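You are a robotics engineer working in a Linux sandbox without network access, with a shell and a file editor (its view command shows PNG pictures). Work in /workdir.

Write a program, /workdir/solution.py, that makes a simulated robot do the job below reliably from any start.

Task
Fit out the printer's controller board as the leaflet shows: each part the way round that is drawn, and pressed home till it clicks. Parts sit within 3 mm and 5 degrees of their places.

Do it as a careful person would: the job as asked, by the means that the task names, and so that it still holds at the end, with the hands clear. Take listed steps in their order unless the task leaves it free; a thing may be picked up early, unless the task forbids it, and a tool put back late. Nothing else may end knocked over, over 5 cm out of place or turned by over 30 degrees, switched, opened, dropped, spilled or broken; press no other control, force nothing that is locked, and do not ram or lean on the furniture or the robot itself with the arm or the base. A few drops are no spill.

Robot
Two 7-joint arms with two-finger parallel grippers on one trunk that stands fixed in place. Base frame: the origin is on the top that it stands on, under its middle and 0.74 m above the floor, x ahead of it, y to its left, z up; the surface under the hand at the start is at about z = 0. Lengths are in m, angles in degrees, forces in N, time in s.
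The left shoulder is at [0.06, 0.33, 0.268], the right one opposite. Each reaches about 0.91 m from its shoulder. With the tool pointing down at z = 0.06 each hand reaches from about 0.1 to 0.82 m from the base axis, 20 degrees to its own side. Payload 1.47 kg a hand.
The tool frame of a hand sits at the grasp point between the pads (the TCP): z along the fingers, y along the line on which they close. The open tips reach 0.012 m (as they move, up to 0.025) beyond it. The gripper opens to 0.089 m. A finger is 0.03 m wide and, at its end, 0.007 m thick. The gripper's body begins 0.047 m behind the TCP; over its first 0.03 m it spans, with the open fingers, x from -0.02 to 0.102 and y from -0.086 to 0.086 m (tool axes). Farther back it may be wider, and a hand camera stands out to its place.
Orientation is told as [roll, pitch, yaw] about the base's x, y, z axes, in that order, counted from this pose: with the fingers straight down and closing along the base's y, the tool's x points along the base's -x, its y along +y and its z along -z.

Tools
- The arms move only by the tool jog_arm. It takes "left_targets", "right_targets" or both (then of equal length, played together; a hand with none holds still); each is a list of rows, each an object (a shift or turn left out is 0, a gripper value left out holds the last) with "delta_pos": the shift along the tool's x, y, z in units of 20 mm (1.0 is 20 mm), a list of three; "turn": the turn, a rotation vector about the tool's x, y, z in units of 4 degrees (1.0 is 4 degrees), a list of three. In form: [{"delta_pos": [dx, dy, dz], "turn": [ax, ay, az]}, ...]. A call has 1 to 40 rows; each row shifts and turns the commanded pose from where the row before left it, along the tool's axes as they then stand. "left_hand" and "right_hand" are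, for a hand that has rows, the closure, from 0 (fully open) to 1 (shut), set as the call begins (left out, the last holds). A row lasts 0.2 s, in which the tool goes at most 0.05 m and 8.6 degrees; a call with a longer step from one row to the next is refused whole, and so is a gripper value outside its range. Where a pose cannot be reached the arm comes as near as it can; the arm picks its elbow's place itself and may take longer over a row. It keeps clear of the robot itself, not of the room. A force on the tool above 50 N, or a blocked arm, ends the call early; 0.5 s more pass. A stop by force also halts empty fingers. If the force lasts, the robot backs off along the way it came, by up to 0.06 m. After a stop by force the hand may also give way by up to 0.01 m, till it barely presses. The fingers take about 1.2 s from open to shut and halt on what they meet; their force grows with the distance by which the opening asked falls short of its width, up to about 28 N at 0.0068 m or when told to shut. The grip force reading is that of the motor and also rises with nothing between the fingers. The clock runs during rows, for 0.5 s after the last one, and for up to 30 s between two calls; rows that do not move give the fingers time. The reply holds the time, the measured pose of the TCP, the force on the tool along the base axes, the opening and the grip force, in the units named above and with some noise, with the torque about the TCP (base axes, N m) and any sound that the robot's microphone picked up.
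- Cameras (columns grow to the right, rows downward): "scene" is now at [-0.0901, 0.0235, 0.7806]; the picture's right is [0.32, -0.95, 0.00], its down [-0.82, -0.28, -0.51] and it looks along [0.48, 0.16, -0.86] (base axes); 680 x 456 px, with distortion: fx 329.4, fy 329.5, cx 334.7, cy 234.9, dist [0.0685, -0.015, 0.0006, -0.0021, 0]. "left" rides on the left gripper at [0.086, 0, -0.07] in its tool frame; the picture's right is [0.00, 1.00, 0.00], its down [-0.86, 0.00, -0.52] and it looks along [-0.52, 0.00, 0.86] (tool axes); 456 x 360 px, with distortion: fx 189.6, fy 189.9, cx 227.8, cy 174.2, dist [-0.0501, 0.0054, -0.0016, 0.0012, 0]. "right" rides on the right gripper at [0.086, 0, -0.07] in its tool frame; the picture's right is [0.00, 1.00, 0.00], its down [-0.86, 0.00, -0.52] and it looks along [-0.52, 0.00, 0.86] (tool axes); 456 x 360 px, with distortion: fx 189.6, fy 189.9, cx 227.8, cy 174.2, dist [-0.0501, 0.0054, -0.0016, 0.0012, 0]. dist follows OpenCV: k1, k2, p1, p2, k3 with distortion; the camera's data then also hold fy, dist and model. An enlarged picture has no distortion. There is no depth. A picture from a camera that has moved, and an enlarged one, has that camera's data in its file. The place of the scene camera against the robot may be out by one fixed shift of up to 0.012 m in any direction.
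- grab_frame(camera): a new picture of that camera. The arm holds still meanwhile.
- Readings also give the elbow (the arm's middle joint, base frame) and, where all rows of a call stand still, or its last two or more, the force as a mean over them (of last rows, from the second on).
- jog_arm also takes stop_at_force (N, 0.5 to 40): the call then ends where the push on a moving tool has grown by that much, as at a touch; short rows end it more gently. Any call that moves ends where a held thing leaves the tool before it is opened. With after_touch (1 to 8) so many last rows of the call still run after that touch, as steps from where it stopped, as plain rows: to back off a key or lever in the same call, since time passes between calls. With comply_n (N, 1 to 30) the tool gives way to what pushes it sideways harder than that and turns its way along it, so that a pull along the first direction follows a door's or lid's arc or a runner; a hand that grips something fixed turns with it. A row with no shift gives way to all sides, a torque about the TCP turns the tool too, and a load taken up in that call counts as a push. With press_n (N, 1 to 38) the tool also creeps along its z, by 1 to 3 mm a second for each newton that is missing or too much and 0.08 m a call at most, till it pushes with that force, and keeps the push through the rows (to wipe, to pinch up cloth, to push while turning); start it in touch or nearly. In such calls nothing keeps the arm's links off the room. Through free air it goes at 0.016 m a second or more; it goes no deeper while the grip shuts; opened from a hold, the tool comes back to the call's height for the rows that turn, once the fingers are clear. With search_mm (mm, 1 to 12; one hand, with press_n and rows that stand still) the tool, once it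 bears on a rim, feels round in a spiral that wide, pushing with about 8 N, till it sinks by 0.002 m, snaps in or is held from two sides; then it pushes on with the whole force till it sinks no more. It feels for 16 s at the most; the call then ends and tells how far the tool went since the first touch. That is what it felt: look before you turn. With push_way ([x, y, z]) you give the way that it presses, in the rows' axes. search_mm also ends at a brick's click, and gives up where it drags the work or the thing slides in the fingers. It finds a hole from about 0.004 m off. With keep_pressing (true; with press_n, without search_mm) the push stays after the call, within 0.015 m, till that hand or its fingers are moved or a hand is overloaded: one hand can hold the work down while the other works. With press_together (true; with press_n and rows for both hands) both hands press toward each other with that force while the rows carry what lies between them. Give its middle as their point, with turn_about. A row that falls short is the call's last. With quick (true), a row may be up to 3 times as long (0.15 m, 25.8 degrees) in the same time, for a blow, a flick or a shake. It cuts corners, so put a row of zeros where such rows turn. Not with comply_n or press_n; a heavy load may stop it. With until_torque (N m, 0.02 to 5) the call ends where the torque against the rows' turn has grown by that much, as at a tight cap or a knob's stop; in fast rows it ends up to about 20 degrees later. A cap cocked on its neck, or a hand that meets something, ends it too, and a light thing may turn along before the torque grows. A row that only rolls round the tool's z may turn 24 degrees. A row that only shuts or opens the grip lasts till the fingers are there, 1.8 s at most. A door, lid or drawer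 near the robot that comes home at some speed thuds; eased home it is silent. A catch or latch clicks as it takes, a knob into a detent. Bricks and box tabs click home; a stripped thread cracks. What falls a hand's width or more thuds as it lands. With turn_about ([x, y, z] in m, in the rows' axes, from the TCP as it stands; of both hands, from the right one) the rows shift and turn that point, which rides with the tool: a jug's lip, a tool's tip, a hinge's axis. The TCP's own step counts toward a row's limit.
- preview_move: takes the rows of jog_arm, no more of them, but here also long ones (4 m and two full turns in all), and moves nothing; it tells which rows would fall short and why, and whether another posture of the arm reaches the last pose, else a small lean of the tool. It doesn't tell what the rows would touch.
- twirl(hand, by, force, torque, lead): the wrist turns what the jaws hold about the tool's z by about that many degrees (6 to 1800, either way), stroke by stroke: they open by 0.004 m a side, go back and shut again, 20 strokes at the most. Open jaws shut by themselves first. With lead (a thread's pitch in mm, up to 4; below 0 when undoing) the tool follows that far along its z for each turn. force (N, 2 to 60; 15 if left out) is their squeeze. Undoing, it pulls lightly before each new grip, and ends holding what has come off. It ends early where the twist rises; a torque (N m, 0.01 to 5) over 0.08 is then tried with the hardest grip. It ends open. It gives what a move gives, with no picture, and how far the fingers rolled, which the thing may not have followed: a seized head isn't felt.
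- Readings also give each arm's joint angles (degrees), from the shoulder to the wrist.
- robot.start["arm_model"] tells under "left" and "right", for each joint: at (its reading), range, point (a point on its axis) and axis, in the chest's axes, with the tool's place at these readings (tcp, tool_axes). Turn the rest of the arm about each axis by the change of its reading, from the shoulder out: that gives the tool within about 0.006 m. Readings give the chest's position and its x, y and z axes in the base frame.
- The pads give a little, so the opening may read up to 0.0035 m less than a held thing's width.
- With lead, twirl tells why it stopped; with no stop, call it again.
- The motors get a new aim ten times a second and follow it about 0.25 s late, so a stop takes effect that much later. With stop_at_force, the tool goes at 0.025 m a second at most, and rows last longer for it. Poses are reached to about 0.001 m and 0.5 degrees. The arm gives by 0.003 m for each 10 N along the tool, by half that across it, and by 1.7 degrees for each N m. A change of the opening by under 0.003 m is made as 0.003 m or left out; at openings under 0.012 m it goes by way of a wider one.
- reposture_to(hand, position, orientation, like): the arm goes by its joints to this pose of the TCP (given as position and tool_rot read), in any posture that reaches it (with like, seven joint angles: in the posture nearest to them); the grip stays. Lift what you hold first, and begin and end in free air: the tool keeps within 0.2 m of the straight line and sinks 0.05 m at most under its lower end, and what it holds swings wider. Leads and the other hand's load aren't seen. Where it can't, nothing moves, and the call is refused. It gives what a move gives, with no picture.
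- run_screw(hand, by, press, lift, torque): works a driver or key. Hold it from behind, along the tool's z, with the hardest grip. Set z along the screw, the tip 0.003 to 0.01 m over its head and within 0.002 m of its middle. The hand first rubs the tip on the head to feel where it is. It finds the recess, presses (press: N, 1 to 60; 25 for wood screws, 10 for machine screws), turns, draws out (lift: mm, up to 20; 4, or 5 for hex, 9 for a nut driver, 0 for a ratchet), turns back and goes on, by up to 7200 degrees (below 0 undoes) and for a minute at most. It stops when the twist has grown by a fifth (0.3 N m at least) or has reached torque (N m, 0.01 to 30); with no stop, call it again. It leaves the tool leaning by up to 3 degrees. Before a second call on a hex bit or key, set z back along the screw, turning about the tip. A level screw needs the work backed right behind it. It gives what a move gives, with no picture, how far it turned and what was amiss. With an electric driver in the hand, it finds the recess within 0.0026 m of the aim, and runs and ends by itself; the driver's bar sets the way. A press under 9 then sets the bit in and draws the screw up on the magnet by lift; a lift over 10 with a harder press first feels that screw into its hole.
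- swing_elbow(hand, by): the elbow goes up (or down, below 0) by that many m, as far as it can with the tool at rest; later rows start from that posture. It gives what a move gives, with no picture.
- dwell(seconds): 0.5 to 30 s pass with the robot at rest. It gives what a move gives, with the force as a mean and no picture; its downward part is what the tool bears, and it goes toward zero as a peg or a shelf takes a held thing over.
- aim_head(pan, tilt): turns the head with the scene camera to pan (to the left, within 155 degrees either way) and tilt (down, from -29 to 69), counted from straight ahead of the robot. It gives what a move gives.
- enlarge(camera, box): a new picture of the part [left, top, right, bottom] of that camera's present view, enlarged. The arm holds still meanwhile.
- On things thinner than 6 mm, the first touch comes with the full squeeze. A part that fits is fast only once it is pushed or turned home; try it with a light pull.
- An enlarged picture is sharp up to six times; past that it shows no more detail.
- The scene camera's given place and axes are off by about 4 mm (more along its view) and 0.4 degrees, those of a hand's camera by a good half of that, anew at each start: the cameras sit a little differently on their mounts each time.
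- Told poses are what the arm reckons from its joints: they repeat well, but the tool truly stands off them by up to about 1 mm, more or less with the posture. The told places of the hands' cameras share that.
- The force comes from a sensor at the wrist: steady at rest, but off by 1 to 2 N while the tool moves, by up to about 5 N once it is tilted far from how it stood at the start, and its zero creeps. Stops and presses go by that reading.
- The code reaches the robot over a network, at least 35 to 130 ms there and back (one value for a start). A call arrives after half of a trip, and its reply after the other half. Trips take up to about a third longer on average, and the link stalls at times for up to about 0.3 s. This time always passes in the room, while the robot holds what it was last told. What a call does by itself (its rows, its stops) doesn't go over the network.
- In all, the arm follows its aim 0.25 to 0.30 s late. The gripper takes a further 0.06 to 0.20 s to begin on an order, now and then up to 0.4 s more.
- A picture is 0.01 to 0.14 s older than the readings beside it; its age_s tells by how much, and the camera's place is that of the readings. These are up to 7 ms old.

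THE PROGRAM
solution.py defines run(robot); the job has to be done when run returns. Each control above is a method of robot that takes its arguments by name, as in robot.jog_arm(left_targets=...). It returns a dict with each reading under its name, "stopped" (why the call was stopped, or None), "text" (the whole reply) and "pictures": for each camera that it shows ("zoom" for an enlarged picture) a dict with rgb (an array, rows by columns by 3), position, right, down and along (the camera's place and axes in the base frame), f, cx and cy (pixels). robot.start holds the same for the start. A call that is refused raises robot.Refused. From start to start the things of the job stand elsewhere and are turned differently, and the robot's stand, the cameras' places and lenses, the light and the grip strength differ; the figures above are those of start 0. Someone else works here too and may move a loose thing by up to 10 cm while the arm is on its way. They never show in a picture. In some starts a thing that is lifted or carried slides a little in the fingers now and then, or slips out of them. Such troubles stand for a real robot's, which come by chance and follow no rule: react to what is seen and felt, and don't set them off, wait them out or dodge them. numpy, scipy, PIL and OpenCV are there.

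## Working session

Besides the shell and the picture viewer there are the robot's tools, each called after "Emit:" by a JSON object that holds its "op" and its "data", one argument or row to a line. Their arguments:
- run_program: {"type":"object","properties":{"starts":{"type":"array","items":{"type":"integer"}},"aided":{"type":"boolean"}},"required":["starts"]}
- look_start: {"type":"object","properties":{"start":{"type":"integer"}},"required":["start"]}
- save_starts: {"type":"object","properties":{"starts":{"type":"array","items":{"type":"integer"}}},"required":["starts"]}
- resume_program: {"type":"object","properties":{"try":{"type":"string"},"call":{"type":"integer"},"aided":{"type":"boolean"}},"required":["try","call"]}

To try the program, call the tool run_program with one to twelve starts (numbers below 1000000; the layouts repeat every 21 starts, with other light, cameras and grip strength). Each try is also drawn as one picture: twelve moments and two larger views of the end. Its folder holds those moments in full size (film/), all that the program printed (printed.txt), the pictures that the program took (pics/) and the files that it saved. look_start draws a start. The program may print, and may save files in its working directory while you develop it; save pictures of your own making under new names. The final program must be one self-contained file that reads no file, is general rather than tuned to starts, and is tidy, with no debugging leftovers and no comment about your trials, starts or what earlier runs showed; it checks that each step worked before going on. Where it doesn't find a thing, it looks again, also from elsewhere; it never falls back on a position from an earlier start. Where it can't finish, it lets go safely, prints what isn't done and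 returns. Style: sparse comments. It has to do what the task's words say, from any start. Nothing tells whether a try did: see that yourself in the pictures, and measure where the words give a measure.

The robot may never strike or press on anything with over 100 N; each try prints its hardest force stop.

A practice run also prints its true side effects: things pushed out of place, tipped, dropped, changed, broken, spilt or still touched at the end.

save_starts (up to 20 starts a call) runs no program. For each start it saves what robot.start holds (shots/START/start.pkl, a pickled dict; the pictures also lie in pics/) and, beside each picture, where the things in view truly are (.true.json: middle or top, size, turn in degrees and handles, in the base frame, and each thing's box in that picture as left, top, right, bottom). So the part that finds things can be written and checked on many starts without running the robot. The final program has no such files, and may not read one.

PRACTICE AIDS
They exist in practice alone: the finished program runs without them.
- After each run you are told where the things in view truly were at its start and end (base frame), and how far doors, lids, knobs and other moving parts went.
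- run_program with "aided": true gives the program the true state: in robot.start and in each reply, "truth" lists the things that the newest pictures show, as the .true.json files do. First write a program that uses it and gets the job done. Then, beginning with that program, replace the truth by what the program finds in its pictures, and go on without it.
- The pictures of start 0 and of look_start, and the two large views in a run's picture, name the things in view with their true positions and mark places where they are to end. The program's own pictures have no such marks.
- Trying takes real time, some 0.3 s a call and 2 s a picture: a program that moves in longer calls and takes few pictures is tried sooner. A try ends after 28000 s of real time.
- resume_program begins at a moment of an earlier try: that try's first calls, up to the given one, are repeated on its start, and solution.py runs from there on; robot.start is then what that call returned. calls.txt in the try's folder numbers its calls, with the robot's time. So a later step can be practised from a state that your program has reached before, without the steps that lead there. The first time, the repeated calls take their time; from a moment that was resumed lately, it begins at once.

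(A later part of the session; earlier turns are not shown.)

```bash
cd /workdir && cat src/j_look.py x14.py; cat build.py; cat lg.py
```

```text
# ---------------------------------------------------------------- close looks

def follow_up(rig, pic, thing, radius):
    """Finds a thing again near where it was; returns whether it is there."""
    kind, before, view = thing.kind, thing.middle, unblocked(rig, pic, thing.kind) if thing.astray else pic
    view = view.of(thing)
    enough, spread = 1.15 if kind is BOARD else 0.2 if thing.astray else 0.55, doubt((3, 3, 1), (0.3, 0.3, 5))
    finds = [refine(view, thing.shape, shake_in(pic, thing, 5), spread)]

    def poor(level):
        return max(mark / max(seen, 0.5) for mark, _, seen in finds) < level

    if thing.lies_flat and (thing.vague or not kind.large or poor(1.25 * enough)):
        rest, at = kind.rest_like(thing.T), np.r_[before[:2], thing.level]
        rests = [rest] + [other for other in kind.usual if angle(other @ kind.alike, rest).min() > 1]
        finds.append(locate(view, kind, at, radius, rests, 3 if kind.large else 4))
        if kind is BOARD:
            finds += [refine(view, kind.shape, finds[1][1] @ pose(p=pitch * X), spread) for pitch in (-0.028, 0.028)]
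        if poor(1.2) and not thing.vague and kind in STEPS:
            finds.append(locate(view, kind, at, radius, kind.rests))
    mark, T, seen = max(finds, key=lambda find: find[0])
    note('again', kind.name, [round(float(f[0]), 2) for f in finds], seen, diff(thing.T, T), v=2)  #D
    if mark < enough * max(seen, 0.5):
        keep('gone ' + kind.name, pic, T0=thing.T)  #D
        return False
    thing.T = min(T @ kind.alike, key=lambda T: angle(T, thing.T))
    if thing.vague and norm(thing.middle - before) < 0.03:
        skew = rig.skew
        rig.skews.append(skew + (thing.middle - before) * (1, 1, 0))
        for other in rig.things:
            if other.vague and not other.base and other is not thing:
                other.T = shifted(other.T, rig.skew - skew)
    thing.vague = False
    thing.settle()
    pic.blockers.update({other: (other.shape, other.T) for other in rig.things if other in pic.blockers})
    return True


def look_around(arm, thing):
    """Brings the places of a thing on the table and of its neighbours up to date; returns the picture."""
    rig, thing = arm.rig, thing.base or thing
    if thing.astray and norm(thing.middle - rig.board.middle) < 0.13:
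        find_board(arm, thing.middle)
    pic = arm.look(thing.middle, max(0.08, thing.shape.radius + 0.04))
    if not follow_up(rig, pic, thing, 0.03):
        raise rig.lose(thing, 'is not where it was')
    for other in rig.things:
        near = norm(other.middle - thing.middle) < 0.05 + other.shape.radius + thing.shape.radius
        if near and other.vague and not other.base and other.kind is not LEAFLET and rate(pic.of(other), other.shape, other.T)[1] > 0.4:
            follow_up(rig, pic, other, 0.02)
    return pic


def shake_in(pic, thing, by):
    """Shifts a thing across the view, by up to so many mm, to where it best matches the picture."""
    view = pic.of(thing).window(thing.middle, thing.shape.radius + by * MM, 0.4 * thing.shape.step)
    return slide(view, thing.shape, thing.T, disc_of_shifts(by * MM, 0.7 * MM) @ pic.T[:3, :3].T)[1]


def sharpen(pics, thing, spread, slack=1.2):
    """Fits a thing's pose closely to the pictures; returns the share of its edges that were found in the last."""
    views = [(pic.of(thing).window(thing.middle, thing.shape.radius + 0.006, 0.14 * MM), thing.kind.detail) for pic in pics]
    prior = thing.flattened(thing.level) if thing.lies_flat and spread[2].any() else thing.T
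    T = fit(views, thing.T, spread, slack * MM, prior)[0]
    T, found = fit(views, T, spread, 0.5 * MM, prior)
    note('fit', thing.kind.name, found, diff(pose(p=thing.middle), pose(T[:3, :3] @ thing.T[:3, :3].T, apply(T, thing.shape.middle))), v=2)  #D
    show('fit ' + thing.kind.name, [(pics[-1].of(thing), thing.shape, T)], pics[-1].ground(pics[-1].size / 2.0, thing.middle[2]) if thing.kind.large else None, min(thing.shape.radius * 1.3, pics[-1].size[1] / 2 * pics[-1].pixel(thing.middle)))  #D
    thing.T = T
    return found


def check_load(arm, pic=None):
    """Measures how the load sits in the fingers; returns whether it has slid or turned in them."""
    thing, R, before = arm.load, arm.T[:3, :3], arm.load.T
    shape = thing.kind.detail
    pic = pic or arm.look(thing.middle, shape.radius + 0.008)
    keep('held ' + thing.kind.name, pic, tool=arm.T, held=thing.own, q=arm.q)  #D
    view = pic.of(thing).window(thing.middle, shape.radius + 0.012, 0.22 * shape.step)
    view.blank(thing.middle[2])

    def judge(guess, spread):
        T, found = fit([(view, shape)], fit([(view, shape)], guess, spread, 0.8 * shape.step)[0], spread, 0.4 * MM, guess)
        return rate(view, shape, T)[0] + found - 0.011 * angle(T, before), T

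    pivot, shifts = arm.T @ pose(p=0.016 * Z), np.arange(-6, 9, 0.5)[:, None] * MM * R[:, 2]
    slides = [slide(view, shape, T, shifts) for T in pivot @ pose(rot(1, np.arange(-40, 41, 4.0))) @ inv(pivot) @ before]
    guesses = []
    for _, T in sorted(slides, key=lambda t: 0.01 * angle(t[1], before) - t[0]):
        if len(guesses) < 4 and all(angle(T, other) > 6 for other in guesses):
            guesses.append(T)
    slid = max((judge(T, doubt((1.5, 0.4, 2), (1, 4, 1), R)) for T in guesses), key=lambda t: t[0])
    stayed = judge(before, doubt((0.6, 0.4, 0.6), (1, 1.5, 1), R))
    note('held', thing.kind.name, 'stayed', stayed[0], 1.0, 'slid', slid[0], diff(arm.T @ pose(p=apply(thing.own, shape.middle)), pose(slid[1][:3, :3] @ thing.own[:3, :3].T, apply(slid[1], shape.middle))), v=2)  #D
    if slid[0] > stayed[0] + 0.15:
        thing.T = slid[1]
    sharpen([pic], thing, doubt((0.6, 0.4, 0.5), (1.5, 3, 1.5), R))
    return gap(thing.T, before) > 1.5 * MM or angle(thing.T, before) > 4


def read_card(rig, card):
    """Looks at one face of the card in its holder, to tell on which side the label is."""
    arm = vantage(rig, card.middle, 0.2, heading(card.T) + np.array([90, 65, 115, -90, -65, -115]))
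    if not arm:
        raise Trouble('the card can not be looked at')
    look_around(arm, card)
    pic = arm.look(card.middle, 0.035)
    keep('card', pic, T0=card.T)  #D
    view = pic.window(card.middle, 0.03, 0.4 * MM)
    sides = [refine(view, card.shape, slide(view, card.shape, T, disc_of_shifts(0.005, MM))[1], doubt((2, 1, 0.5), (3, 1, 1), T[:3, :3]))
             for T in spun(card.base.T @ CARD_SLOT, card.shape, (0, 180))]
    mark, card.T, _ = max(sides, key=lambda side: side[0])
    note('card', [round(s[0], 2) for s in sides], diff(card.base.T @ CARD_SLOT, card.T))  #D
    show('card', [(pic, card.shape, card.T)])  #D
    if mark < 0.3:
        raise rig.lose(card.base, 'does not show the card')
    card.vague = False


def find_board(arm, near):
    """Brings the board's pose up to date from over the given point; returns the picture."""
    rig, board = arm.rig, arm.rig.board
    for reach, radius in ((0.11, 0.025), (0.4, 0.13)):
        pic = arm.look(near, reach)
        keep('board', pic, T0=board.T)  #D
        if follow_up(rig, pic, board, radius):
            sharpen([pic], board, doubt((3, 3, 0.7), (0.15, 0.15, 2)))
            return pic
    mark, T, _ = sweep(rig.overview('scene').of(board, *rig.on_board()), BOARD, board.middle * (1, 1, 0), 0.3)
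    if mark > 0.5:
        board.T, board.vague = T, True
    raise Trouble('the board is not where it was')

def run(robot):
    import traceback
    rig = Rig(robot)
    rng = np.random.default_rng(int(abs(robot.start['left_position'][0]) * 1e5) + 1)
    try:
        get_ready(rig)
        plan = Plan(rig, CARD, CARD.seats[0])
        while not any(a.load for a in rig.arms): fetch(rig, plan)
        arm = next(a for a in rig.arms if a.load); card = arm.load
        put_down(arm, plan)
        trials = list(itertools.product((24, 32), (-0.5, -0.2, 0.3), (0, 1.5, 4)))
        for i in np.r_[rng.permutation(len(trials)), rng.permutation(len(trials))]:
            across, press, under = trials[i]
            card.settle()
            grips = [g for g in free_grips(card) if abs(g.width * 1000 - across) < 1 and (card.T @ inv(g.held))[2, 2] < -0.99]
            grips = [g for g in grips if norm(apply(g.held, CARD.shape.middle)[:2]) < 0.002]
            way = min(filter(None, (reach(a, card, g) for g in grips for a in rig.arms)), key=lambda w: effort(w.arm, w.q) + 5 * (w.arm is not arm))
            arm, grip = way.arm, way.grip
            if angle(arm.T, forward(arm.hand, way.q)) > 20 or gap(arm.T, forward(arm.hand, way.q)) > 0.06: arm.travel(way.q)
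            else: arm.go(forward(arm.hand, way.q), tolerance=4)
            first = look_around(arm, card)
            arm.go(backed(card.T @ inv(grip.held), 0.008), width=grip.width + 0.006)
            sharpen([first, arm.look(card.middle, 0.03)], card, doubt((3, 3, 0.3), (0.3, 0.3, 5)))
            target, zero = card.T @ inv(grip.held), arm.force
            arm.go(backed(target, 0.003))
            arm.feel(shifted(target, -0.003 * Z), 0.0008, 2.5)
            f0 = (arm.force - zero)[2]
            table = lowest(arm.T, arm.width) + f0 * 0.0001
            for _ in range(4):
                high = lowest(arm.T, grip.width) - table - (arm.force - zero)[2] * 0.0003
                if abs(high + press * MM) < 0.00015: break
                arm.move(shifted(arm.aim, -(high + press * MM) * Z), still=2)
            high, f1 = lowest(arm.T, grip.width) - table, (arm.force - zero)[2]
            stop = arm.jog(width=grip.width - under * MM if under else 0, still=4)
            w1, f2, g1 = arm.width, (arm.force - zero)[2], arm.reading('grip_force')
            if not stop: stop = arm.move(shifted(arm.aim, 0.015 * Z), step=0.005, still=3)
            note('TRIAL', across, press, under, 'high', high * 1000, 'f', f0, f1, f2, 'w', w1 * 1000, arm.width * 1000, g1, arm.reading('grip_force'), str(stop)[20:70])
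            if abs(arm.width - grip.width) < 0.0012 and arm.reading('grip_force') > 3:
                arm.look(card.middle, 0.05)
                note('UP', [t['centre'] for t in _D['truth'] if 'card' in t['name']], v=2)
                arm.move(shifted(arm.aim, -0.014 * Z), step=0.005)
            else:
                arm.move(shifted(arm.T, 0.005 * Z))
            arm.grip(grip.width + 0.01)
            arm.back_off(0.09)
    except Exception:
        note('CRASH', traceback.format_exc())
    note('END real', int(time.time() - _D['t0']))
import glob,sys,re
src=''.join(open(f).read() for f in sorted(glob.glob('/workdir/src/*.py')))
dev=open('/workdir/devhead.py').read()
open('/workdir/core.py','w').write(src+dev)
if len(sys.argv)>1:
    if sys.argv[1]=='final':
        out=''.join(l for l in src.splitlines(True) if not l.rstrip().endswith('#D'))
    else:
        out=src+dev+''.join(open(f).read() for f in sys.argv[1:] if f!='dev')
    open('/workdir/solution.py','w').write(out)
import sys,re
run=sys.argv[1]; a=int(sys.argv[2]) if len(sys.argv)>2 else 0; b=int(sys.argv[3]) if len(sys.argv)>3 else 10**9; v=int(sys.argv[4]) if len(sys.argv)>4 else 0
import glob
out=[];last=None
for l in open(glob.glob(f'runs/{run}*/log.txt')[0] if '/' not in run else run):
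    m=re.match(r'\s*(\. )?(\d+)s c(\d+) (.*)',l)
    if not m: out.append(l.rstrip()); continue
    sub,t,c,txt=m.groups(); c=int(c)
    if not a<=c<=b: continue
    w=txt.split()[0]
    if w in('rep','find','sweep','mount') and v<3: continue
    if v<2 and w=='!' and ('changed by as much' in txt): continue
    if v<2 and w=='!' and 'heard' in txt: txt='HEARD '+txt.split("'heard': ")[1]
    if v<1 and sub and w in('fit','held','again','aim','meet','push','!','touch'): continue
    txt=txt.replace('np.float64','').replace('-0.0 ','0 ').replace(' 0.0 ',' 0 ')
    out.append(f'c{c} {txt[:150]}')
print('\n'.join(out))
```

```bash
cd /workdir && ls runs | tail -20; for s in 1 3 5; do echo == $s; grep -E "TRIAL|CRASH|Trouble|UP" runs/029_start$s/log.txt | sed -e 's/np.float64//g' | cut -c1-200; done
```

```text
026_start8
027_start0
027_start1
027_start11
027_start12
027_start13
027_start16
027_start19
027_start2
027_start3
027_start5
027_start6
027_start9
028_start1
028_start19
028_start3
028_start5
029_start1
029_start3
029_start5
== 1
97s c52 TRIAL 24 0.30 4 high -0.29 f 0.40 0.40 0.20 w 24.10 24.10 [18.2] [17.2] 
    . 97s c53 UP [[0.325, 0.169, 0.015]]
114s c65 TRIAL 32 0.30 0 high -0.43 f -0.20 -0.20 1.70 w 31.10 31.10 [28.0] [27.6] 
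    . 114s c66 UP [[0.325, 0.169, 0.015]]
133s c80 TRIAL 24 -0.50 1.50 high 0.69 f 0.60 0.20 0.40 w 23.70 23.70 [0.9] [1.6] 
147s c91 TRIAL 24 0.30 0 high -0.26 f 0.00 0.00 0.70 w 24.10 24.10 [28.6] [27.8] 
    . 147s c92 UP [[0.325, 0.168, 0.016]]
168s c108 TRIAL 32 0.30 1.50 high -0.72 f 0.90 0.10 -0.10 w 31.40 31.40 [2.2] [2.2] ft hand): the held thing left the tool; the comman
189s c125 TRIAL 24 0.30 1.50 high -0.16 f 0.80 0.20 0.80 w 24.10 22.60 [26.4] [0.0] ft hand): the held thing left the tool; the comman
208s c140 TRIAL 24 -0.20 0 high 0.74 f -0.20 0.00 0.10 w 23.30 23.30 [28.3] [27.7] 
    . 208s c141 UP [[0.323, 0.169, 0.016]]
223s c153 TRIAL 24 -0.50 4 high 0.61 f 0.50 0.10 0.40 w 23.30 23.30 [18.0] [17.8] 
    . 223s c154 UP [[0.323, 0.169, 0.016]]
242s c169 TRIAL 24 -0.50 0 high 0.56 f -0.20 -0.70 -0.10 w 23.30 23.30 [27.7] [28.1] 
    . 242s c170 UP [[0.323, 0.17, 0.016]]
260s c185 TRIAL 24 -0.20 4 high 0.55 f -0.10 -0.20 0.00 w 23.30 23.30 [17.1] [17.5] 
    . 260s c186 UP [[0.323, 0.169, 0.016]]
277s c198 TRIAL 32 0.30 4 high -0.47 f -0.20 -0.20 2.80 w 31.40 31.40 [17.5] [18.0] 
    . 277s c199 UP [[0.323, 0.169, 0.015]]
296s c214 TRIAL 32 -0.50 1.50 high 0.14 f 0.40 -0.40 -0.10 w 31.40 31.40 [2.0] [2.1] 
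310s c226 TRIAL 32 -0.20 4 high 0.32 f 0.10 -0.10 0.50 w 28.10 28.10 [0.0] [0.0] ft hand): the held thing left the tool; the comman
328s c241 TRIAL 32 -0.20 0 high 0.30 f 0.10 -0.40 -0.30 w 0.00 0.00 [22.5] [22.5] ft hand): the held thing left the tool; the comman
344s c254 TRIAL 32 -0.50 0 high 0.38 f -0.20 -0.40 2.60 w 0.00 0.00 [21.4] [22.5] ft hand): the held thing left the tool; the comman
362s c269 TRIAL 32 -0.20 1.50 high 0.44 f 0.70 -0.40 -0.40 w 31.10 31.10 [0.9] [0.7] 
377s c281 TRIAL 32 -0.50 4 high 0.57 f 0.40 -0.10 0.40 w 28.50 28.50 [0.0] [0.0] ft hand): the held thing left the tool; the comman
398s c297 TRIAL 24 -0.20 1.50 high 0.56 f 0.70 0.20 0.10 w 24.10 24.10 [3.8] [3.8] ft hand): the held thing left the tool; the comman
    . 398s c298 UP [[0.327, 0.184, 0.001]]
420s c314 TRIAL 32 -0.20 4 high 0.37 f 0.50 -0.10 0.10 w 27.80 27.80 [0.0] [0.0] ft hand): the held thing left the tool; the comman
436s c326 TRIAL 24 0.30 4 high -0.24 f 0.10 0.10 0.10 w 24.10 24.10 [17.2] [16.8] 
    . 436s c327 UP [[0.326, 0.187, 0.016]]
451s c339 TRIAL 24 -0.50 4 high 0.58 f 0.70 0.00 0.10 w 23.30 23.30 [16.2] [16.4] 
    . 451s c340 UP [[0.326, 0.188, 0.016]]
470s c355 TRIAL 24 -0.20 1.50 high 0.62 f 1.30 -0.10 0.00 w 23.70 22.90 [0.7] [0.1] 
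487s c369 TRIAL 32 -0.50 4 high 0.08 f 0.30 -0.40 1.70 w 28.10 28.10 [0.0] [0.0] ft hand): the force on the tool passed its limit a
505s c384 TRIAL 32 0.30 4 high -0.54 f 0.20 1.00 2.10 w 31.40 31.40 [18.7] [18.8] 
    . 505s c385 UP [[0.322, 0.195, 0.014]]
524s c400 TRIAL 32 0.30 1.50 high -0.79 f 0.70 0.70 3.10 w 31.40 31.40 [2.9] [2.9] 
539s c412 TRIAL 32 -0.20 1.50 high 0.32 f 0.60 0.00 0.10 w 31.10 31.10 [2.1] [1.7] 
558s c427 TRIAL 24 -0.20 4 high -0.48 f 0.00 0.10 0.10 w 24.10 24.10 [18.3] [18.9] 
    . 558s c428 UP [[0.322, 0.196, 0.016]]
574s c441 TRIAL 24 0.30 1.50 high -0.30 f 0.70 0.30 -0.40 w 24.10 24.10 [26.9] [26.9] ft hand): the held thing left the tool; the comman
    . 574s c442 UP [[0.322, 0.196, 0.001]]
594s c457 TRIAL 24 -0.50 0 high 0.84 f 0.30 0.00 0.20 w 23.30 23.30 [27.7] [28.0] 
    . 594s c458 UP [[0.323, 0.196, 0.016]]
613s c473 TRIAL 24 0.30 0 high -0.30 f -0.30 0.00 1.00 w 24.10 24.10 [28.0] [27.8] 
    . 613s c474 UP [[0.323, 0.196, 0.016]]
632s c488 TRIAL 32 -0.20 0 high 0.24 f 0.40 0.30 2.80 w 0.00 0.00 [22.1] [21.8] ft hand): the held thing left the tool; the comman
651s c503 TRIAL 32 -0.50 0 high 1.47 f 0.40 -0.20 0.00 w 30.30 30.70 [28.1] [27.9] 
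657s c508 CRASH Traceback (most recent call last):
<run_path>.Trouble: the card is not where it was
== 3
94s c51 TRIAL 32 -0.20 4 high 0.35 f 0.80 0.30 1.20 w 28.40 28.40 [0.1] [0.1] ft hand): the held thing left the tool; the comman
111s c63 TRIAL 24 0.30 4 high -0.30 f 0.30 0.30 0.10 w 23.90 23.90 [18.2] [18.3] 
    . 111s c64 UP [[0.296, -0.176, 0.016]]
127s c76 TRIAL 24 -0.50 1.50 high 0.59 f 0.60 -0.10 -0.20 w 23.70 23.70 [0.8] [1.0] 
147s c91 TRIAL 24 -0.20 4 high -0.66 f 2.60 0.50 0.80 w 23.90 23.90 [18.1] [18.6] 
    . 147s c92 UP [[0.296, -0.176, 0.016]]
170s c108 TRIAL 32 -0.20 1.50 high 0.61 f 0.40 -0.50 0.10 w 31.20 31.20 [0.4] [1.0] 
189s c123 TRIAL 32 0.30 4 high -0.63 f 0.70 0.70 1.20 w 31.60 31.60 [18.9] [18.7] 
    . 189s c124 UP [[0.295, -0.176, 0.015]]
206s c137 TRIAL 32 -0.50 0 high 0.50 f 1.00 0.10 2.70 w 0.00 0.00 [21.8] [19.9] ft hand): the held thing left the tool; the comman
228s c153 TRIAL 24 -0.50 4 high 0.88 f 0.40 -0.60 0.00 w 23.20 23.20 [16.6] [17.2] 
    . 228s c154 UP [[0.298, -0.179, 0.016]]
248s c169 TRIAL 32 -0.50 4 high 0.07 f 0.60 0.20 2.40 w 23.90 23.90 [0.0] [0.0] ft hand): the force on the tool passed its limit a
267s c182 TRIAL 24 -0.20 1.50 high 0.36 f 0.80 0.20 0.10 w 23.70 23.70 [1.4] [1.2] 
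284s c194 TRIAL 32 -0.50 1.50 high 0.40 f 0.50 0.00 0.10 w 31.20 31.20 [1.7] [1.6] 
303s c209 TRIAL 32 0.30 1.50 high -0.69 f 0.60 0.60 0.60 w 31.60 31.60 [3.3] [3.1] 
    . 303s c210 UP [[0.305, -0.184, 0.016]]
320s c222 TRIAL 24 0.30 1.50 high -0.29 f 0.10 0.10 -0.30 w 23.90 23.90 [3.1] [3.1] ft hand): the held thing left the tool; the comman
    . 320s c223 UP [[0.305, -0.184, 0.001]]
341s c238 TRIAL 24 -0.20 0 high -0.32 f 0.40 0.20 1.30 w 23.90 23.90 [27.8] [27.7] 
    . 341s c239 UP [[0.305, -0.187, 0.016]]
360s c252 TRIAL 32 0.30 0 high -0.46 f 0.40 -0.10 0.40 w 31.60 31.60 [27.5] [27.8] 
    . 360s c253 UP [[0.306, -0.187, 0.016]]
377s c266 TRIAL 32 -0.20 0 high 0.52 f 1.10 0.70 3.60 w 0.00 0.00 [21.4] [21.6] ft hand): the held thing left the tool; the comman
394s c278 TRIAL 24 0.30 0 high -0.30 f 0.70 0.20 0.90 w 23.90 23.90 [27.5] [27.6] 
    . 394s c279 UP [[0.31, -0.193, 0.016]]
412s c292 TRIAL 24 -0.50 0 high 0.83 f 0.90 0.70 0.70 w 23.20 23.20 [27.8] [28.0] 
    . 412s c293 UP [[0.31, -0.193, 0.016]]
432s c308 TRIAL 24 -0.50 0 high -0.19 f 0.60 0.50 1.40 w 23.90 23.90 [28.1] [27.7] 
    . 432s c309 UP [[0.309, -0.194, 0.016]]
453s c325 TRIAL 32 -0.20 0 high 0.25 f 1.90 -0.50 0.10 w 0.00 0.00 [22.2] [22.2] ft hand): the held thing left the tool; the comman
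474s c341 TRIAL 32 -0.50 4 high -0.63 f 0.10 0.30 0.10 w 31.60 31.60 [17.5] [17.4] 
    . 474s c342 UP [[0.317, -0.202, 0.015]]
496s c358 TRIAL 24 -0.50 1.50 high 0.64 f -0.20 -0.80 -1.00 w 23.70 23.70 [2.2] [2.4] 
515s c372 TRIAL 32 -0.50 0 high 0.41 f 0.70 0.00 1.60 w 0.00 0.00 [21.6] [20.5] ft hand): the held thing left the tool; the comman
535s c387 TRIAL 32 -0.20 4 high 0.55 f 0.90 0.60 0.80 w 31.60 31.60 [18.4] [18.2] 
    . 535s c388 UP [[0.317, -0.201, 0.016]]
558s c404 TRIAL 24 -0.20 1.50 high -0.22 f 0.40 0.10 -0.10 w 23.70 23.70 [2.7] [2.7] 
577s c419 TRIAL 24 0.30 0 high 0.74 f 0.50 0.30 0.20 w 23.20 23.20 [28.0] [28.0] 
    . 577s c420 UP [[0.316, -0.202, 0.015]]
597s c435 TRIAL 24 -0.20 4 high -0.31 f 0.50 0.40 0.20 w 23.90 23.90 [17.3] [18.0] 
    . 597s c436 UP [[0.316, -0.202, 0.016]]
620s c452 TRIAL 32 0.30 4 high -0.10 f 0.50 0.40 2.40 w 31.60 31.60 [17.8] [17.3] 
    . 620s c453 UP [[0.315, -0.202, 0.015]]
641s c469 TRIAL 24 0.30 1.50 high -0.16 f 0.80 0.10 -0.10 w 32.30 32.30 [0.3] [0.3] ft hand): the held thing left the tool; the comman
664s c485 TRIAL 32 0.30 0 high -0.65 f 1.00 0.60 1.70 w 31.60 31.20 [28.1] [28.0] 
    . 664s c486 UP [[0.316, -0.202, 0.015]]
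684s c500 TRIAL 24 -0.50 4 high 0.61 f 0.30 -0.10 -0.30 w 23.20 23.20 [18.7] [18.6] 
    . 684s c501 UP [[0.316, -0.201, 0.016]]
701s c514 TRIAL 24 -0.20 0 high 0.39 f 0.50 0.30 0.70 w 23.90 23.90 [27.7] [28.0] 
    . 701s c515 UP [[0.316, -0.201, 0.016]]
720s c528 TRIAL 32 -0.20 1.50 high 0.33 f 0.60 0.00 0.20 w 31.60 31.60 [2.2] [2.6] 
737s c540 TRIAL 24 0.30 4 high -0.35 f 1.00 0.20 0.00 w 23.90 23.90 [17.4] [18.0] 
    . 737s c541 UP [[0.316, -0.2, 0.016]]
756s c554 TRIAL 32 -0.50 1.50 high 0.58 f 0.70 0.10 0.30 w 31.20 31.20 [1.1] [1.5] 
775s c569 TRIAL 32 0.30 1.50 high 0.62 f 0.90 0.10 0.10 w 31.20 31.20 [2.4] [2.2] 
== 5
109s c56 TRIAL 24 0.30 0 high -0.29 f 0.40 0.40 3.30 w 0.00 0.00 [21.6] [22.7] ft hand): the held thing left the tool; the comman
128s c70 TRIAL 32 -0.20 0 high 0.37 f 0.40 0.50 3.00 w 0.00 0.00 [22.3] [23.2] ft hand): the held thing left the tool; the comman
148s c85 TRIAL 32 0.30 4 high -0.38 f 0.50 0.30 2.00 w 28.30 28.30 [0.0] [0.0] ft hand): the held thing left the tool; the comman
169s c101 TRIAL 32 0.30 0 high -0.57 f 0.30 0.20 4.70 w 0.00 0.00 [22.4] [22.7] ft hand): the held thing left the tool; the comman
192s c118 TRIAL 24 -0.20 0 high -0.35 f -0.10 0.10 4.10 w 0.00 0.00 [22.3] [22.8] ft hand): the held thing left the tool; the comman
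212s c133 TRIAL 24 -0.50 1.50 high -0.06 f 0.20 0.00 3.60 w 22.70 22.70 [0.0] [0.1] 
234s c149 TRIAL 32 0.30 1.50 high -0.30 f 0.10 -0.10 4.10 w 30.50 30.50 [0.3] [0.1] 
255s c165 TRIAL 24 -0.20 4 high 0.58 f 0.40 0.10 3.80 w 19.90 20.40 [0.1] [0.1] 
272s c177 TRIAL 32 -0.50 4 high 0.38 f 0.10 -0.30 0.80 w 28.30 28.30 [0.3] [0.3] ft hand): the force on the tool passed its limit a
291s c191 TRIAL 24 -0.50 0 high 0.41 f 0.10 -0.20 1.80 w 0.00 0.00 [22.2] [22.7] ft hand): the held thing left the tool; the comman
295s c194 CRASH Traceback (most recent call last):
```

```bash
cd /workdir && cat devhead.py; cat x13.py; cat src/f_space.py | head -80
```

```text
# ---- dev only
import pickle, time, os
_D = dict(t=0, n=0, calls=0, t0=time.time(), truth=[], k=0, v=1)
def _f(a):
    if isinstance(a, (float, np.floating)): return f'{a:.2f}'
    if isinstance(a, np.ndarray) and a.dtype.kind == 'f': return '[' + ' '.join(f'{x:.1f}' for x in a.ravel()) + ']'
    return str(a)
def note(*a, v=1):
    with open(os.environ.get('LOG', 'log.txt'), 'a') as f: print(('' if v == 1 else '    . ') + f"{_D['t']:.0f}s c{_D['calls']}", *map(_f, a), file=f)
def diff(A, B):
    E = inv(A) @ B
    return np.r_[E[:3, 3] * 1000, Rotation.from_matrix(E[:3, :3]).as_rotvec(degrees=True)]
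def trace(rig, tool, args, reply):
    _D['calls'] += 1; _D['t'] = reply.get('t', _D['t']); _D['rig'] = rig
    if reply.get('truth') and reply.get('pictures'): _D['truth'] = reply['truth']
    odd = [k for k in reply if k not in _D.setdefault('keys', set(rig.robot.start) | {'stopped', 'text', 'left_mean force', 'right_mean force', 'stops so far'}) and 'stopped' not in k and 'since' not in k and 'allow' not in k and 'times' not in k]
    if reply.get('stopped') or odd: note('!', tool, str(reply.get('stopped'))[:110], {k: reply[k] for k in odd}, v=2)
def sketch(pic, items, centre=None, half=None, size=330, text=None):
    if centre is None: centre = apply(items[0][1], items[0][0].middle)
    if half is None: half = items[0][0].radius * 1.25
    c = pic.project(centre); k = size / (2 * half / pic.pixel(centre))
    M = np.array([[k, 0, size / 2 - k * c[0]], [0, k, size / 2 - k * c[1]]])
    im = cv2.warpAffine(np.ascontiguousarray(pic.rgb[..., ::-1]), M, (size, size), flags=cv2.INTER_CUBIC)
    for sh, T in items:
        pts, uv, n, l = pic.outline(sh, T); ok = pic.shows(pts)
        for p in uv[ok] * k + M[:, 2]: cv2.circle(im, tuple(np.round(p * 16).astype(int)), 9, (255, 0, 255), -1, cv2.LINE_AA, 4)
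    if text: cv2.putText(im, text, (3, 14), 0, 0.45, (0, 255, 255), 1, cv2.LINE_AA)
    return im
def show(tag, views, centre=None, half=None):
    for pic, shape, T in views:
        _D['n'] += 1
        cv2.imwrite(f"v{_D['n']:03d}_{tag.replace(' ', '_')}.jpg", sketch(pic, [(shape, T)], centre, half, text=f"{_D['n']} c{_D['calls']} {tag}"), [1, 88])
def bare(pic):
    names = {id(v.shape): k for k, v in globals().items() if isinstance(v, Kind)}; names[id(BARE_HOLDER)] = 'BARE_HOLDER'
    return dict(rgb=cv2.imencode('.png', pic.rgb)[1], f=pic.f, centre=pic.centre, T=pic.T, balls=pic.balls,
                blockers=[(names.get(id(s)) or round(float(s.bounds[3, 0, 1] - 0.00084 * 0) * 2, 4), T) for s, T in pic.blockers.values()])
def keep(tag, pic, **more):
    pickle.dump(dict(bare(pic), **more), open(f"k{_D['calls']:04d}_{tag.replace(' ', '_')}.pkl", 'wb'))
_run = run
def run(robot):
    import traceback
    try: _run(robot)
    except Exception: note('CRASH', traceback.format_exc())
    note('END real', int(time.time() - _D['t0']))

_advance, _n = advance, [0]
def advance(rig, plan):
    arm = next((a for a in rig.arms if a.load), None)
    if arm and _n[0] < 4:
        _n[0] += 1
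        rig.count_troubles(0)
        return put_down(arm, plan)
    return _advance(rig, plan)


def run(robot):
    import traceback
    rig = Rig(robot)
    try:
        get_ready(rig)
        try: fill(rig, CARD, CARD.seats[0])
        except Trouble as e: note('GIVEUP', e)
        finish(rig)
    except Exception:
        note('CRASH', traceback.format_exc())
    note('END real', int(time.time() - _D['t0']))


# ---------------------------------------------------------------- clearance

# Balls (x, y, z, radius) that cover each link of the left arm, in the link's axes; the right arm is its mirror image.
LINKS = {1: [(0, 0, 0, 58), (0, -60, 0, 62), (0, -50, 65, 60), (0, -15, 135, 58)],
         2: [(0, 0, 195, 52), (25, 0, 250, 54), (52, 0, 293, 52)],
         3: [(0, 45, 0, 50), (0, 88, 0, 50), (-35, 90, 50, 50), (-70, 72, 100, 52), (-77, 20, 122, 54)],
         4: [(0, 0, -160, 46), (0, 25, -105, 50), (0, 52, -50, 44), (0, 50, 0, 46)],
         5: [(0, 0, 0, 46), (-40, 0, 0, 48), (-76, 0, 0, 48), (-76, 0, 50, 46)]}
BODY = [(0, 0, -150, 48), *[(2, y, z, 36) for y in (-22, 22) for z in (-118, -90)],
        *[(4, y, -66, 28) for y in (-28, 0, 28)], *[(-44, -5, z, 22) for z in (-90, -112)],
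        (94, 0, -81, 27), (66, 0, -102, 15), (45, 0, -122, 15)]
COLUMN = [(0, 0, z, r) for z, r in ((-255, 66), (-215, 60), (-170, 58), (-120, 58), (-65, 60))]
FOOT = [(*spot, z, 21) for spot in 33 * rot(2, np.arange(0, 360, 30))[:, :2, 0] for z in (14, 36)]
MAST = [(x, 0, 88, 40) for x in (44, 10, -25, -60, -95)] + [(10 - z / 6, 0, z, 45) for z in range(150, 800, 55)]
PARK, PARK_ASIDE = np.array([[turn, -12, 0, 40, 0, 150, 0.0] for turn in (20, -70)])


def hand_balls(width):
    """Balls that cover the hand: the small ones are its fingers."""
    tip, half = tip_reach(width) / MM, width / MM / 2
    side = [(x, half + 3.4, tip - z, 3.6) for x in np.linspace(-12.4, 12.4, 6) for z in (3.5, 8.5)]
    side += [(x, half + 3.4, tip - z, 3.8) for x in (-12.4, 12.4) for z in (14, 20, 26, 32)]
    side += [(x, half + y, tip - 1.2, 1.2) for x in (-14.3, 14.3) for y in (1.2, 5.6)]
    side += [(x, half + 7.5, tip - z, 7) for x in (-4, 4) for z in (15.5, 24, 32)]
    side += [(x, y, z, 12) for x in (-6, 6) for y, z in ((half + 11, tip - 44), (half + 27, tip - 53), (half + 41, tip - 64))]
    side = np.array(side)
    return np.vstack([BODY, side, side * (1, -1, 1, 1)]) * MM


def place(T, balls):
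    at = apply(T, balls[:, :3])
    return np.concatenate([at, np.broadcast_to(balls[:, 3:], at.shape[:-1] + (1,))], -1)


def arm_balls(hand, q):
    F, mirror = frames(hand, q), np.array([1, -SIGN[hand][0], 1, 1]) * MM
    return np.concatenate([place(F[i], balls * mirror) for i, balls in LINKS.items()], -2)


def column_balls(hand):
    return place(pose(p=SHOULDER[hand]), np.array(COLUMN) * MM)


def load_balls(shape):
    half = (shape.hi - shape.lo) / 2
    if shape.radius < 0.05:
        return np.array([[*shape.middle, shape.radius]])
    spots = grid(spaced(-half[0], half[0], 0.02), spaced(-half[1], half[1], 0.02), [0]) + shape.middle
    return np.c_[spots, np.full(len(spots), 0.016)]


def boxes_of(thing):
    """The boxes (pose, low corner, high corner) that an arm must stay out of."""
    shape, T = thing.shape, thing.T
    if thing.kind is LEAFLET:
        return [(T, (-0.22, 0, -0.3), (0.22, 0.305, 0.006)), (T @ inv(LEAFLET.usual[0]), (-0.26, 0.16, 0), (0.26, 0.6, 0.32))]
    if thing.kind.large:
        boxes = shape.bounds[np.ptp(shape.bounds, axis=1).min(1) > MM]
        # The finger tips may come down to the board's face.
        boxes[np.abs(boxes[:, 1, 2] - DECK) < 0.003, :, 2] = DECK - 0.003, DECK - 0.0015
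        return [(T, lo, hi) for lo, hi in boxes]
    return [(T, shape.lo, shape.hi)]


def apart(a, b):
    """The least gap between two sets of balls."""
    d = norm(a[..., :, None, :3] - b[..., None, :, :3]) - a[..., :, None, 3] - b[..., None, :, 3]
    return d.min((-1, -2))


class Space:
    """What one arm has to keep clear of: the table, the things, the robot, and all beyond the known work area."""

    def __init__(self, hand, things, balls, area, barred=()):
        self.hand, self.column, self.barred = hand, column_balls(hand), barred
        self.balls = np.vstack([np.array(FOOT + MAST) * MM, balls])
        boxes = [b for thing in things for b in boxes_of(thing)] or [(np.eye(4), -Z, -Z)]
        self.boxes = inv(np.array([T @ pose(p=np.add(lo, hi) / 2) for T, lo, hi in boxes]))
```

```bash
cd /workdir && python lg.py runs/029_start5/log.txt 30 200 2 | uniq | head -70; ls runs/029_start5 | head -60; tail -20 runs/029_start5/printed.txt
```

```text
c31 again holder [1.09] 1.00 [1.1 0.1 1.3 0 0 0.1]
c31 again narrow terminal [1.48, 1.47] 0.88 [-1.1 -0.4 1.9 0 0.3 0.0]
c33 fit card 0.94 [0.8 0.6 -0.1 -1.5 -1.2 -0.1]
c35 shut left card 2.00 for 2.12 F [24.5] [-0.2 -0.2 0.0] [-0.3 -0.5 0 -0.1 0 0.2]
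c37 held card stayed 1.09 1.00 slid 1.08 [-0.3 0.1 0.2 0.2 -0.5 0.1]
c37 fit card 0.96 [0.0 -0.1 0 0.0 0.7 -0.5]
c37 lay card [347.4 -17.3 -7.0] up [0.0 -0.7 0.8] tool -0.77
c37 refused l [58.7 -10.3 13.3 142.9 0.8 43.7 124.5] [64.8 -11.3 2.0 164.9 22.1 -10.2 -36.2]
c38 refused l [55.5 4.7 10.6 100.8 26.3 75.7 28.8] [69.7 -10.6 -3.5 178.1 29.3 -29.0 -100.0]
c42 held card stayed 1.19 1.00 slid 1.21 [-0.4 0 0.7 0.2 -0.1 0.3]
c42 fit card 0.96 [0.0 0 0 0.2 -0.7 -0.4]
c44 ! jog_arm stopped in row 11 (left hand): the force on the tool changed by as much as was asked; the commanded pose now l {}
c49 again card [2.18, 2.19] 1.00 [0.1 -0.1 6.0 -0.1 -0.1 -0.0]
c49 again relay [1.6, 1.64] 0.95 [-0.2 1.5 -2.2 0.4 0 -0.1]
c51 fit card 0.81 [0 0.4 0 0 -0.1 0.2]
c53 ! jog_arm stopped in row 7 (left hand): the force on the tool changed by as much as was asked; the commanded pose now li {}
c55 ! jog_arm stopped in row 3 (left hand): the held thing left the tool; the commanded pose is now the measured one {}
c56 TRIAL 24 0.30 0 high -0.29 f 0.40 0.40 3.30 w 0.00 0.00 [21.6] [22.7] ft hand): the held thing left the tool; the comman
c62 again card [1.5, 1.45] 1.00 [5.2 -2.6 -0.5 0 0 0.0]
c64 fit card 0.94 [0.2 0.4 0.1 0 0 -0.1]
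c66 ! jog_arm stopped in row 7 (left hand): the force on the tool changed by as much as was asked; the commanded pose now li {}
c69 ! jog_arm stopped in row 3 (left hand): the held thing left the tool; the commanded pose is now the measured one {}
c70 TRIAL 32 -0.20 0 high 0.37 f 0.40 0.50 3.00 w 0.00 0.00 [22.3] [23.2] ft hand): the held thing left the tool; the comman
c75 again card [1.53, 1.54] 1.00 [0.2 -0.1 0.7 0 0 0.0]
c77 fit card 0.93 [0 0 -0.1 0 0 0.1]
c79 ! jog_arm stopped in row 8 (left hand): the force on the tool changed by as much as was asked; the commanded pose now li {}
c84 ! jog_arm stopped in row 3 (left hand): the held thing left the tool; the commanded pose is now the measured one {}
c85 TRIAL 32 0.30 4 high -0.38 f 0.50 0.30 2.00 w 28.30 28.30 [0.0] [0.0] ft hand): the held thing left the tool; the comman
c90 again card [1.46, 1.62] 1.00 [0.1 -0.2 -6.8 0 -0.5 -0.0]
c92 fit card 0.91 [-0.2 0.2 -0.1 0 0 0.2]
c94 ! jog_arm stopped in row 7 (left hand): the force on the tool changed by as much as was asked; the commanded pose now li {}
c100 ! jog_arm stopped in row 3 (left hand): the held thing left the tool; the commanded pose is now the measured one {}
c101 TRIAL 32 0.30 0 high -0.57 f 0.30 0.20 4.70 w 0.00 0.00 [22.4] [22.7] ft hand): the held thing left the tool; the comman
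c107 again card [0.16, 1.95] 1.00 [0.2 -0.1 -8.9 -0.1 -0.5 -0.0]
c109 fit card 0.77 [0.1 0.2 0 0 0 -0.1]
c111 ! jog_arm stopped in row 7 (left hand): the force on the tool changed by as much as was asked; the commanded pose now li {}
c117 ! jog_arm stopped in row 3 (left hand): the held thing left the tool; the commanded pose is now the measured one {}
c118 TRIAL 24 -0.20 0 high -0.35 f -0.10 0.10 4.10 w 0.00 0.00 [22.3] [22.8] ft hand): the held thing left the tool; the comman
c123 again card [2.12, 2.12] 1.00 [0.1 -0.1 -0.2 -0.1 0.1 0.0]
c125 fit card 0.83 [0.0 0.4 -0.1 0 0.0 -0.1]
c127 ! jog_arm stopped in row 7 (left hand): the force on the tool changed by as much as was asked; the commanded pose now li {}
c133 TRIAL 24 -0.50 1.50 high -0.06 f 0.20 0.00 3.60 w 22.70 22.70 [0.0] [0.1] 
c139 again card [1.5, 1.47] 1.00 [-1.0 0.3 -0.7 0 -0.1 -0.0]
c141 fit card 0.94 [-0.2 0 -0.1 0 0 -0.0]
c143 ! jog_arm stopped in row 8 (left hand): the force on the tool changed by as much as was asked; the commanded pose now li {}
c149 TRIAL 32 0.30 1.50 high -0.30 f 0.10 -0.10 4.10 w 30.50 30.50 [0.3] [0.1] 
c155 again card [2.15, 2.15] 1.00 [-0.1 0.3 1.2 0 -0.2 0.0]
c157 fit card 0.82 [-0.1 0.4 0 0 -0.1 -0.1]
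c159 ! jog_arm stopped in row 6 (left hand): the force on the tool changed by as much as was asked; the commanded pose now li {}
c165 TRIAL 24 -0.20 4 high 0.58 f 0.40 0.10 3.80 w 19.90 20.40 [0.1] [0.1] 
c171 again card [1.54, 1.6] 1.00 [0.4 -0.1 -0.7 0 -0.2 -0.0]
c173 fit card 0.95 [-0.6 -0.5 0 0.0 0 -0.1]
c175 ! jog_arm stopped in row 9 (left hand): the force on the tool changed by as much as was asked; the commanded pose now li {}
c177 ! jog_arm stopped in row 4 (left hand): the force on the tool passed its limit at 50 N (the readings are from after the  {}
c177 TRIAL 32 -0.50 4 high 0.38 f 0.10 -0.30 0.80 w 28.30 28.30 [0.3] [0.3] ft hand): the force on the tool passed its limit a
c183 again card [0.16, 2.04] 1.00 [1.1 -0.1 -9.2 -0.1 0.9 -0.0]
c185 fit card 0.81 [0.1 0.1 -0.1 0 0 0.1]
c187 ! jog_arm stopped in row 6 (left hand): the force on the tool changed by as much as was asked; the commanded pose now li {}
c190 ! jog_arm stopped in row 3 (left hand): the held thing left the tool; the commanded pose is now the measured one {}
c191 TRIAL 24 -0.50 0 high 0.41 f 0.10 -0.20 1.80 w 0.00 0.00 [22.2] [22.7] ft hand): the held thing left the tool; the comman
c194 CRASH Traceback (most recent call last):
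  File "solution.py", line 2534, in run
    way = min(filter(None, (reach(a, card, g) for g in grips for a in rig.arms)), key=lambda w: effort(w.arm, w.q) + 5 * (w.arm is not arm))
ValueError: min() iterable argument is empty

c194 END real 713
calls.txt
film
film.png
k0021_overview.pkl
k0026_card.pkl
k0033_pick_card.pkl
k0037_held_card.pkl
k0042_held_card.pkl
log.txt
pics
printed.txt
solution.py
v001_card.jpg
v002_fit_card.jpg
v003_fit_card.jpg
v004_fit_card.jpg
v005_fit_card.jpg
v006_fit_card.jpg
v007_fit_card.jpg
v008_fit_card.jpg
v009_fit_card.jpg
v010_fit_card.jpg
v011_fit_card.jpg
v012_fit_card.jpg
v013_fit_card.jpg
v014_fit_card.jpg
```

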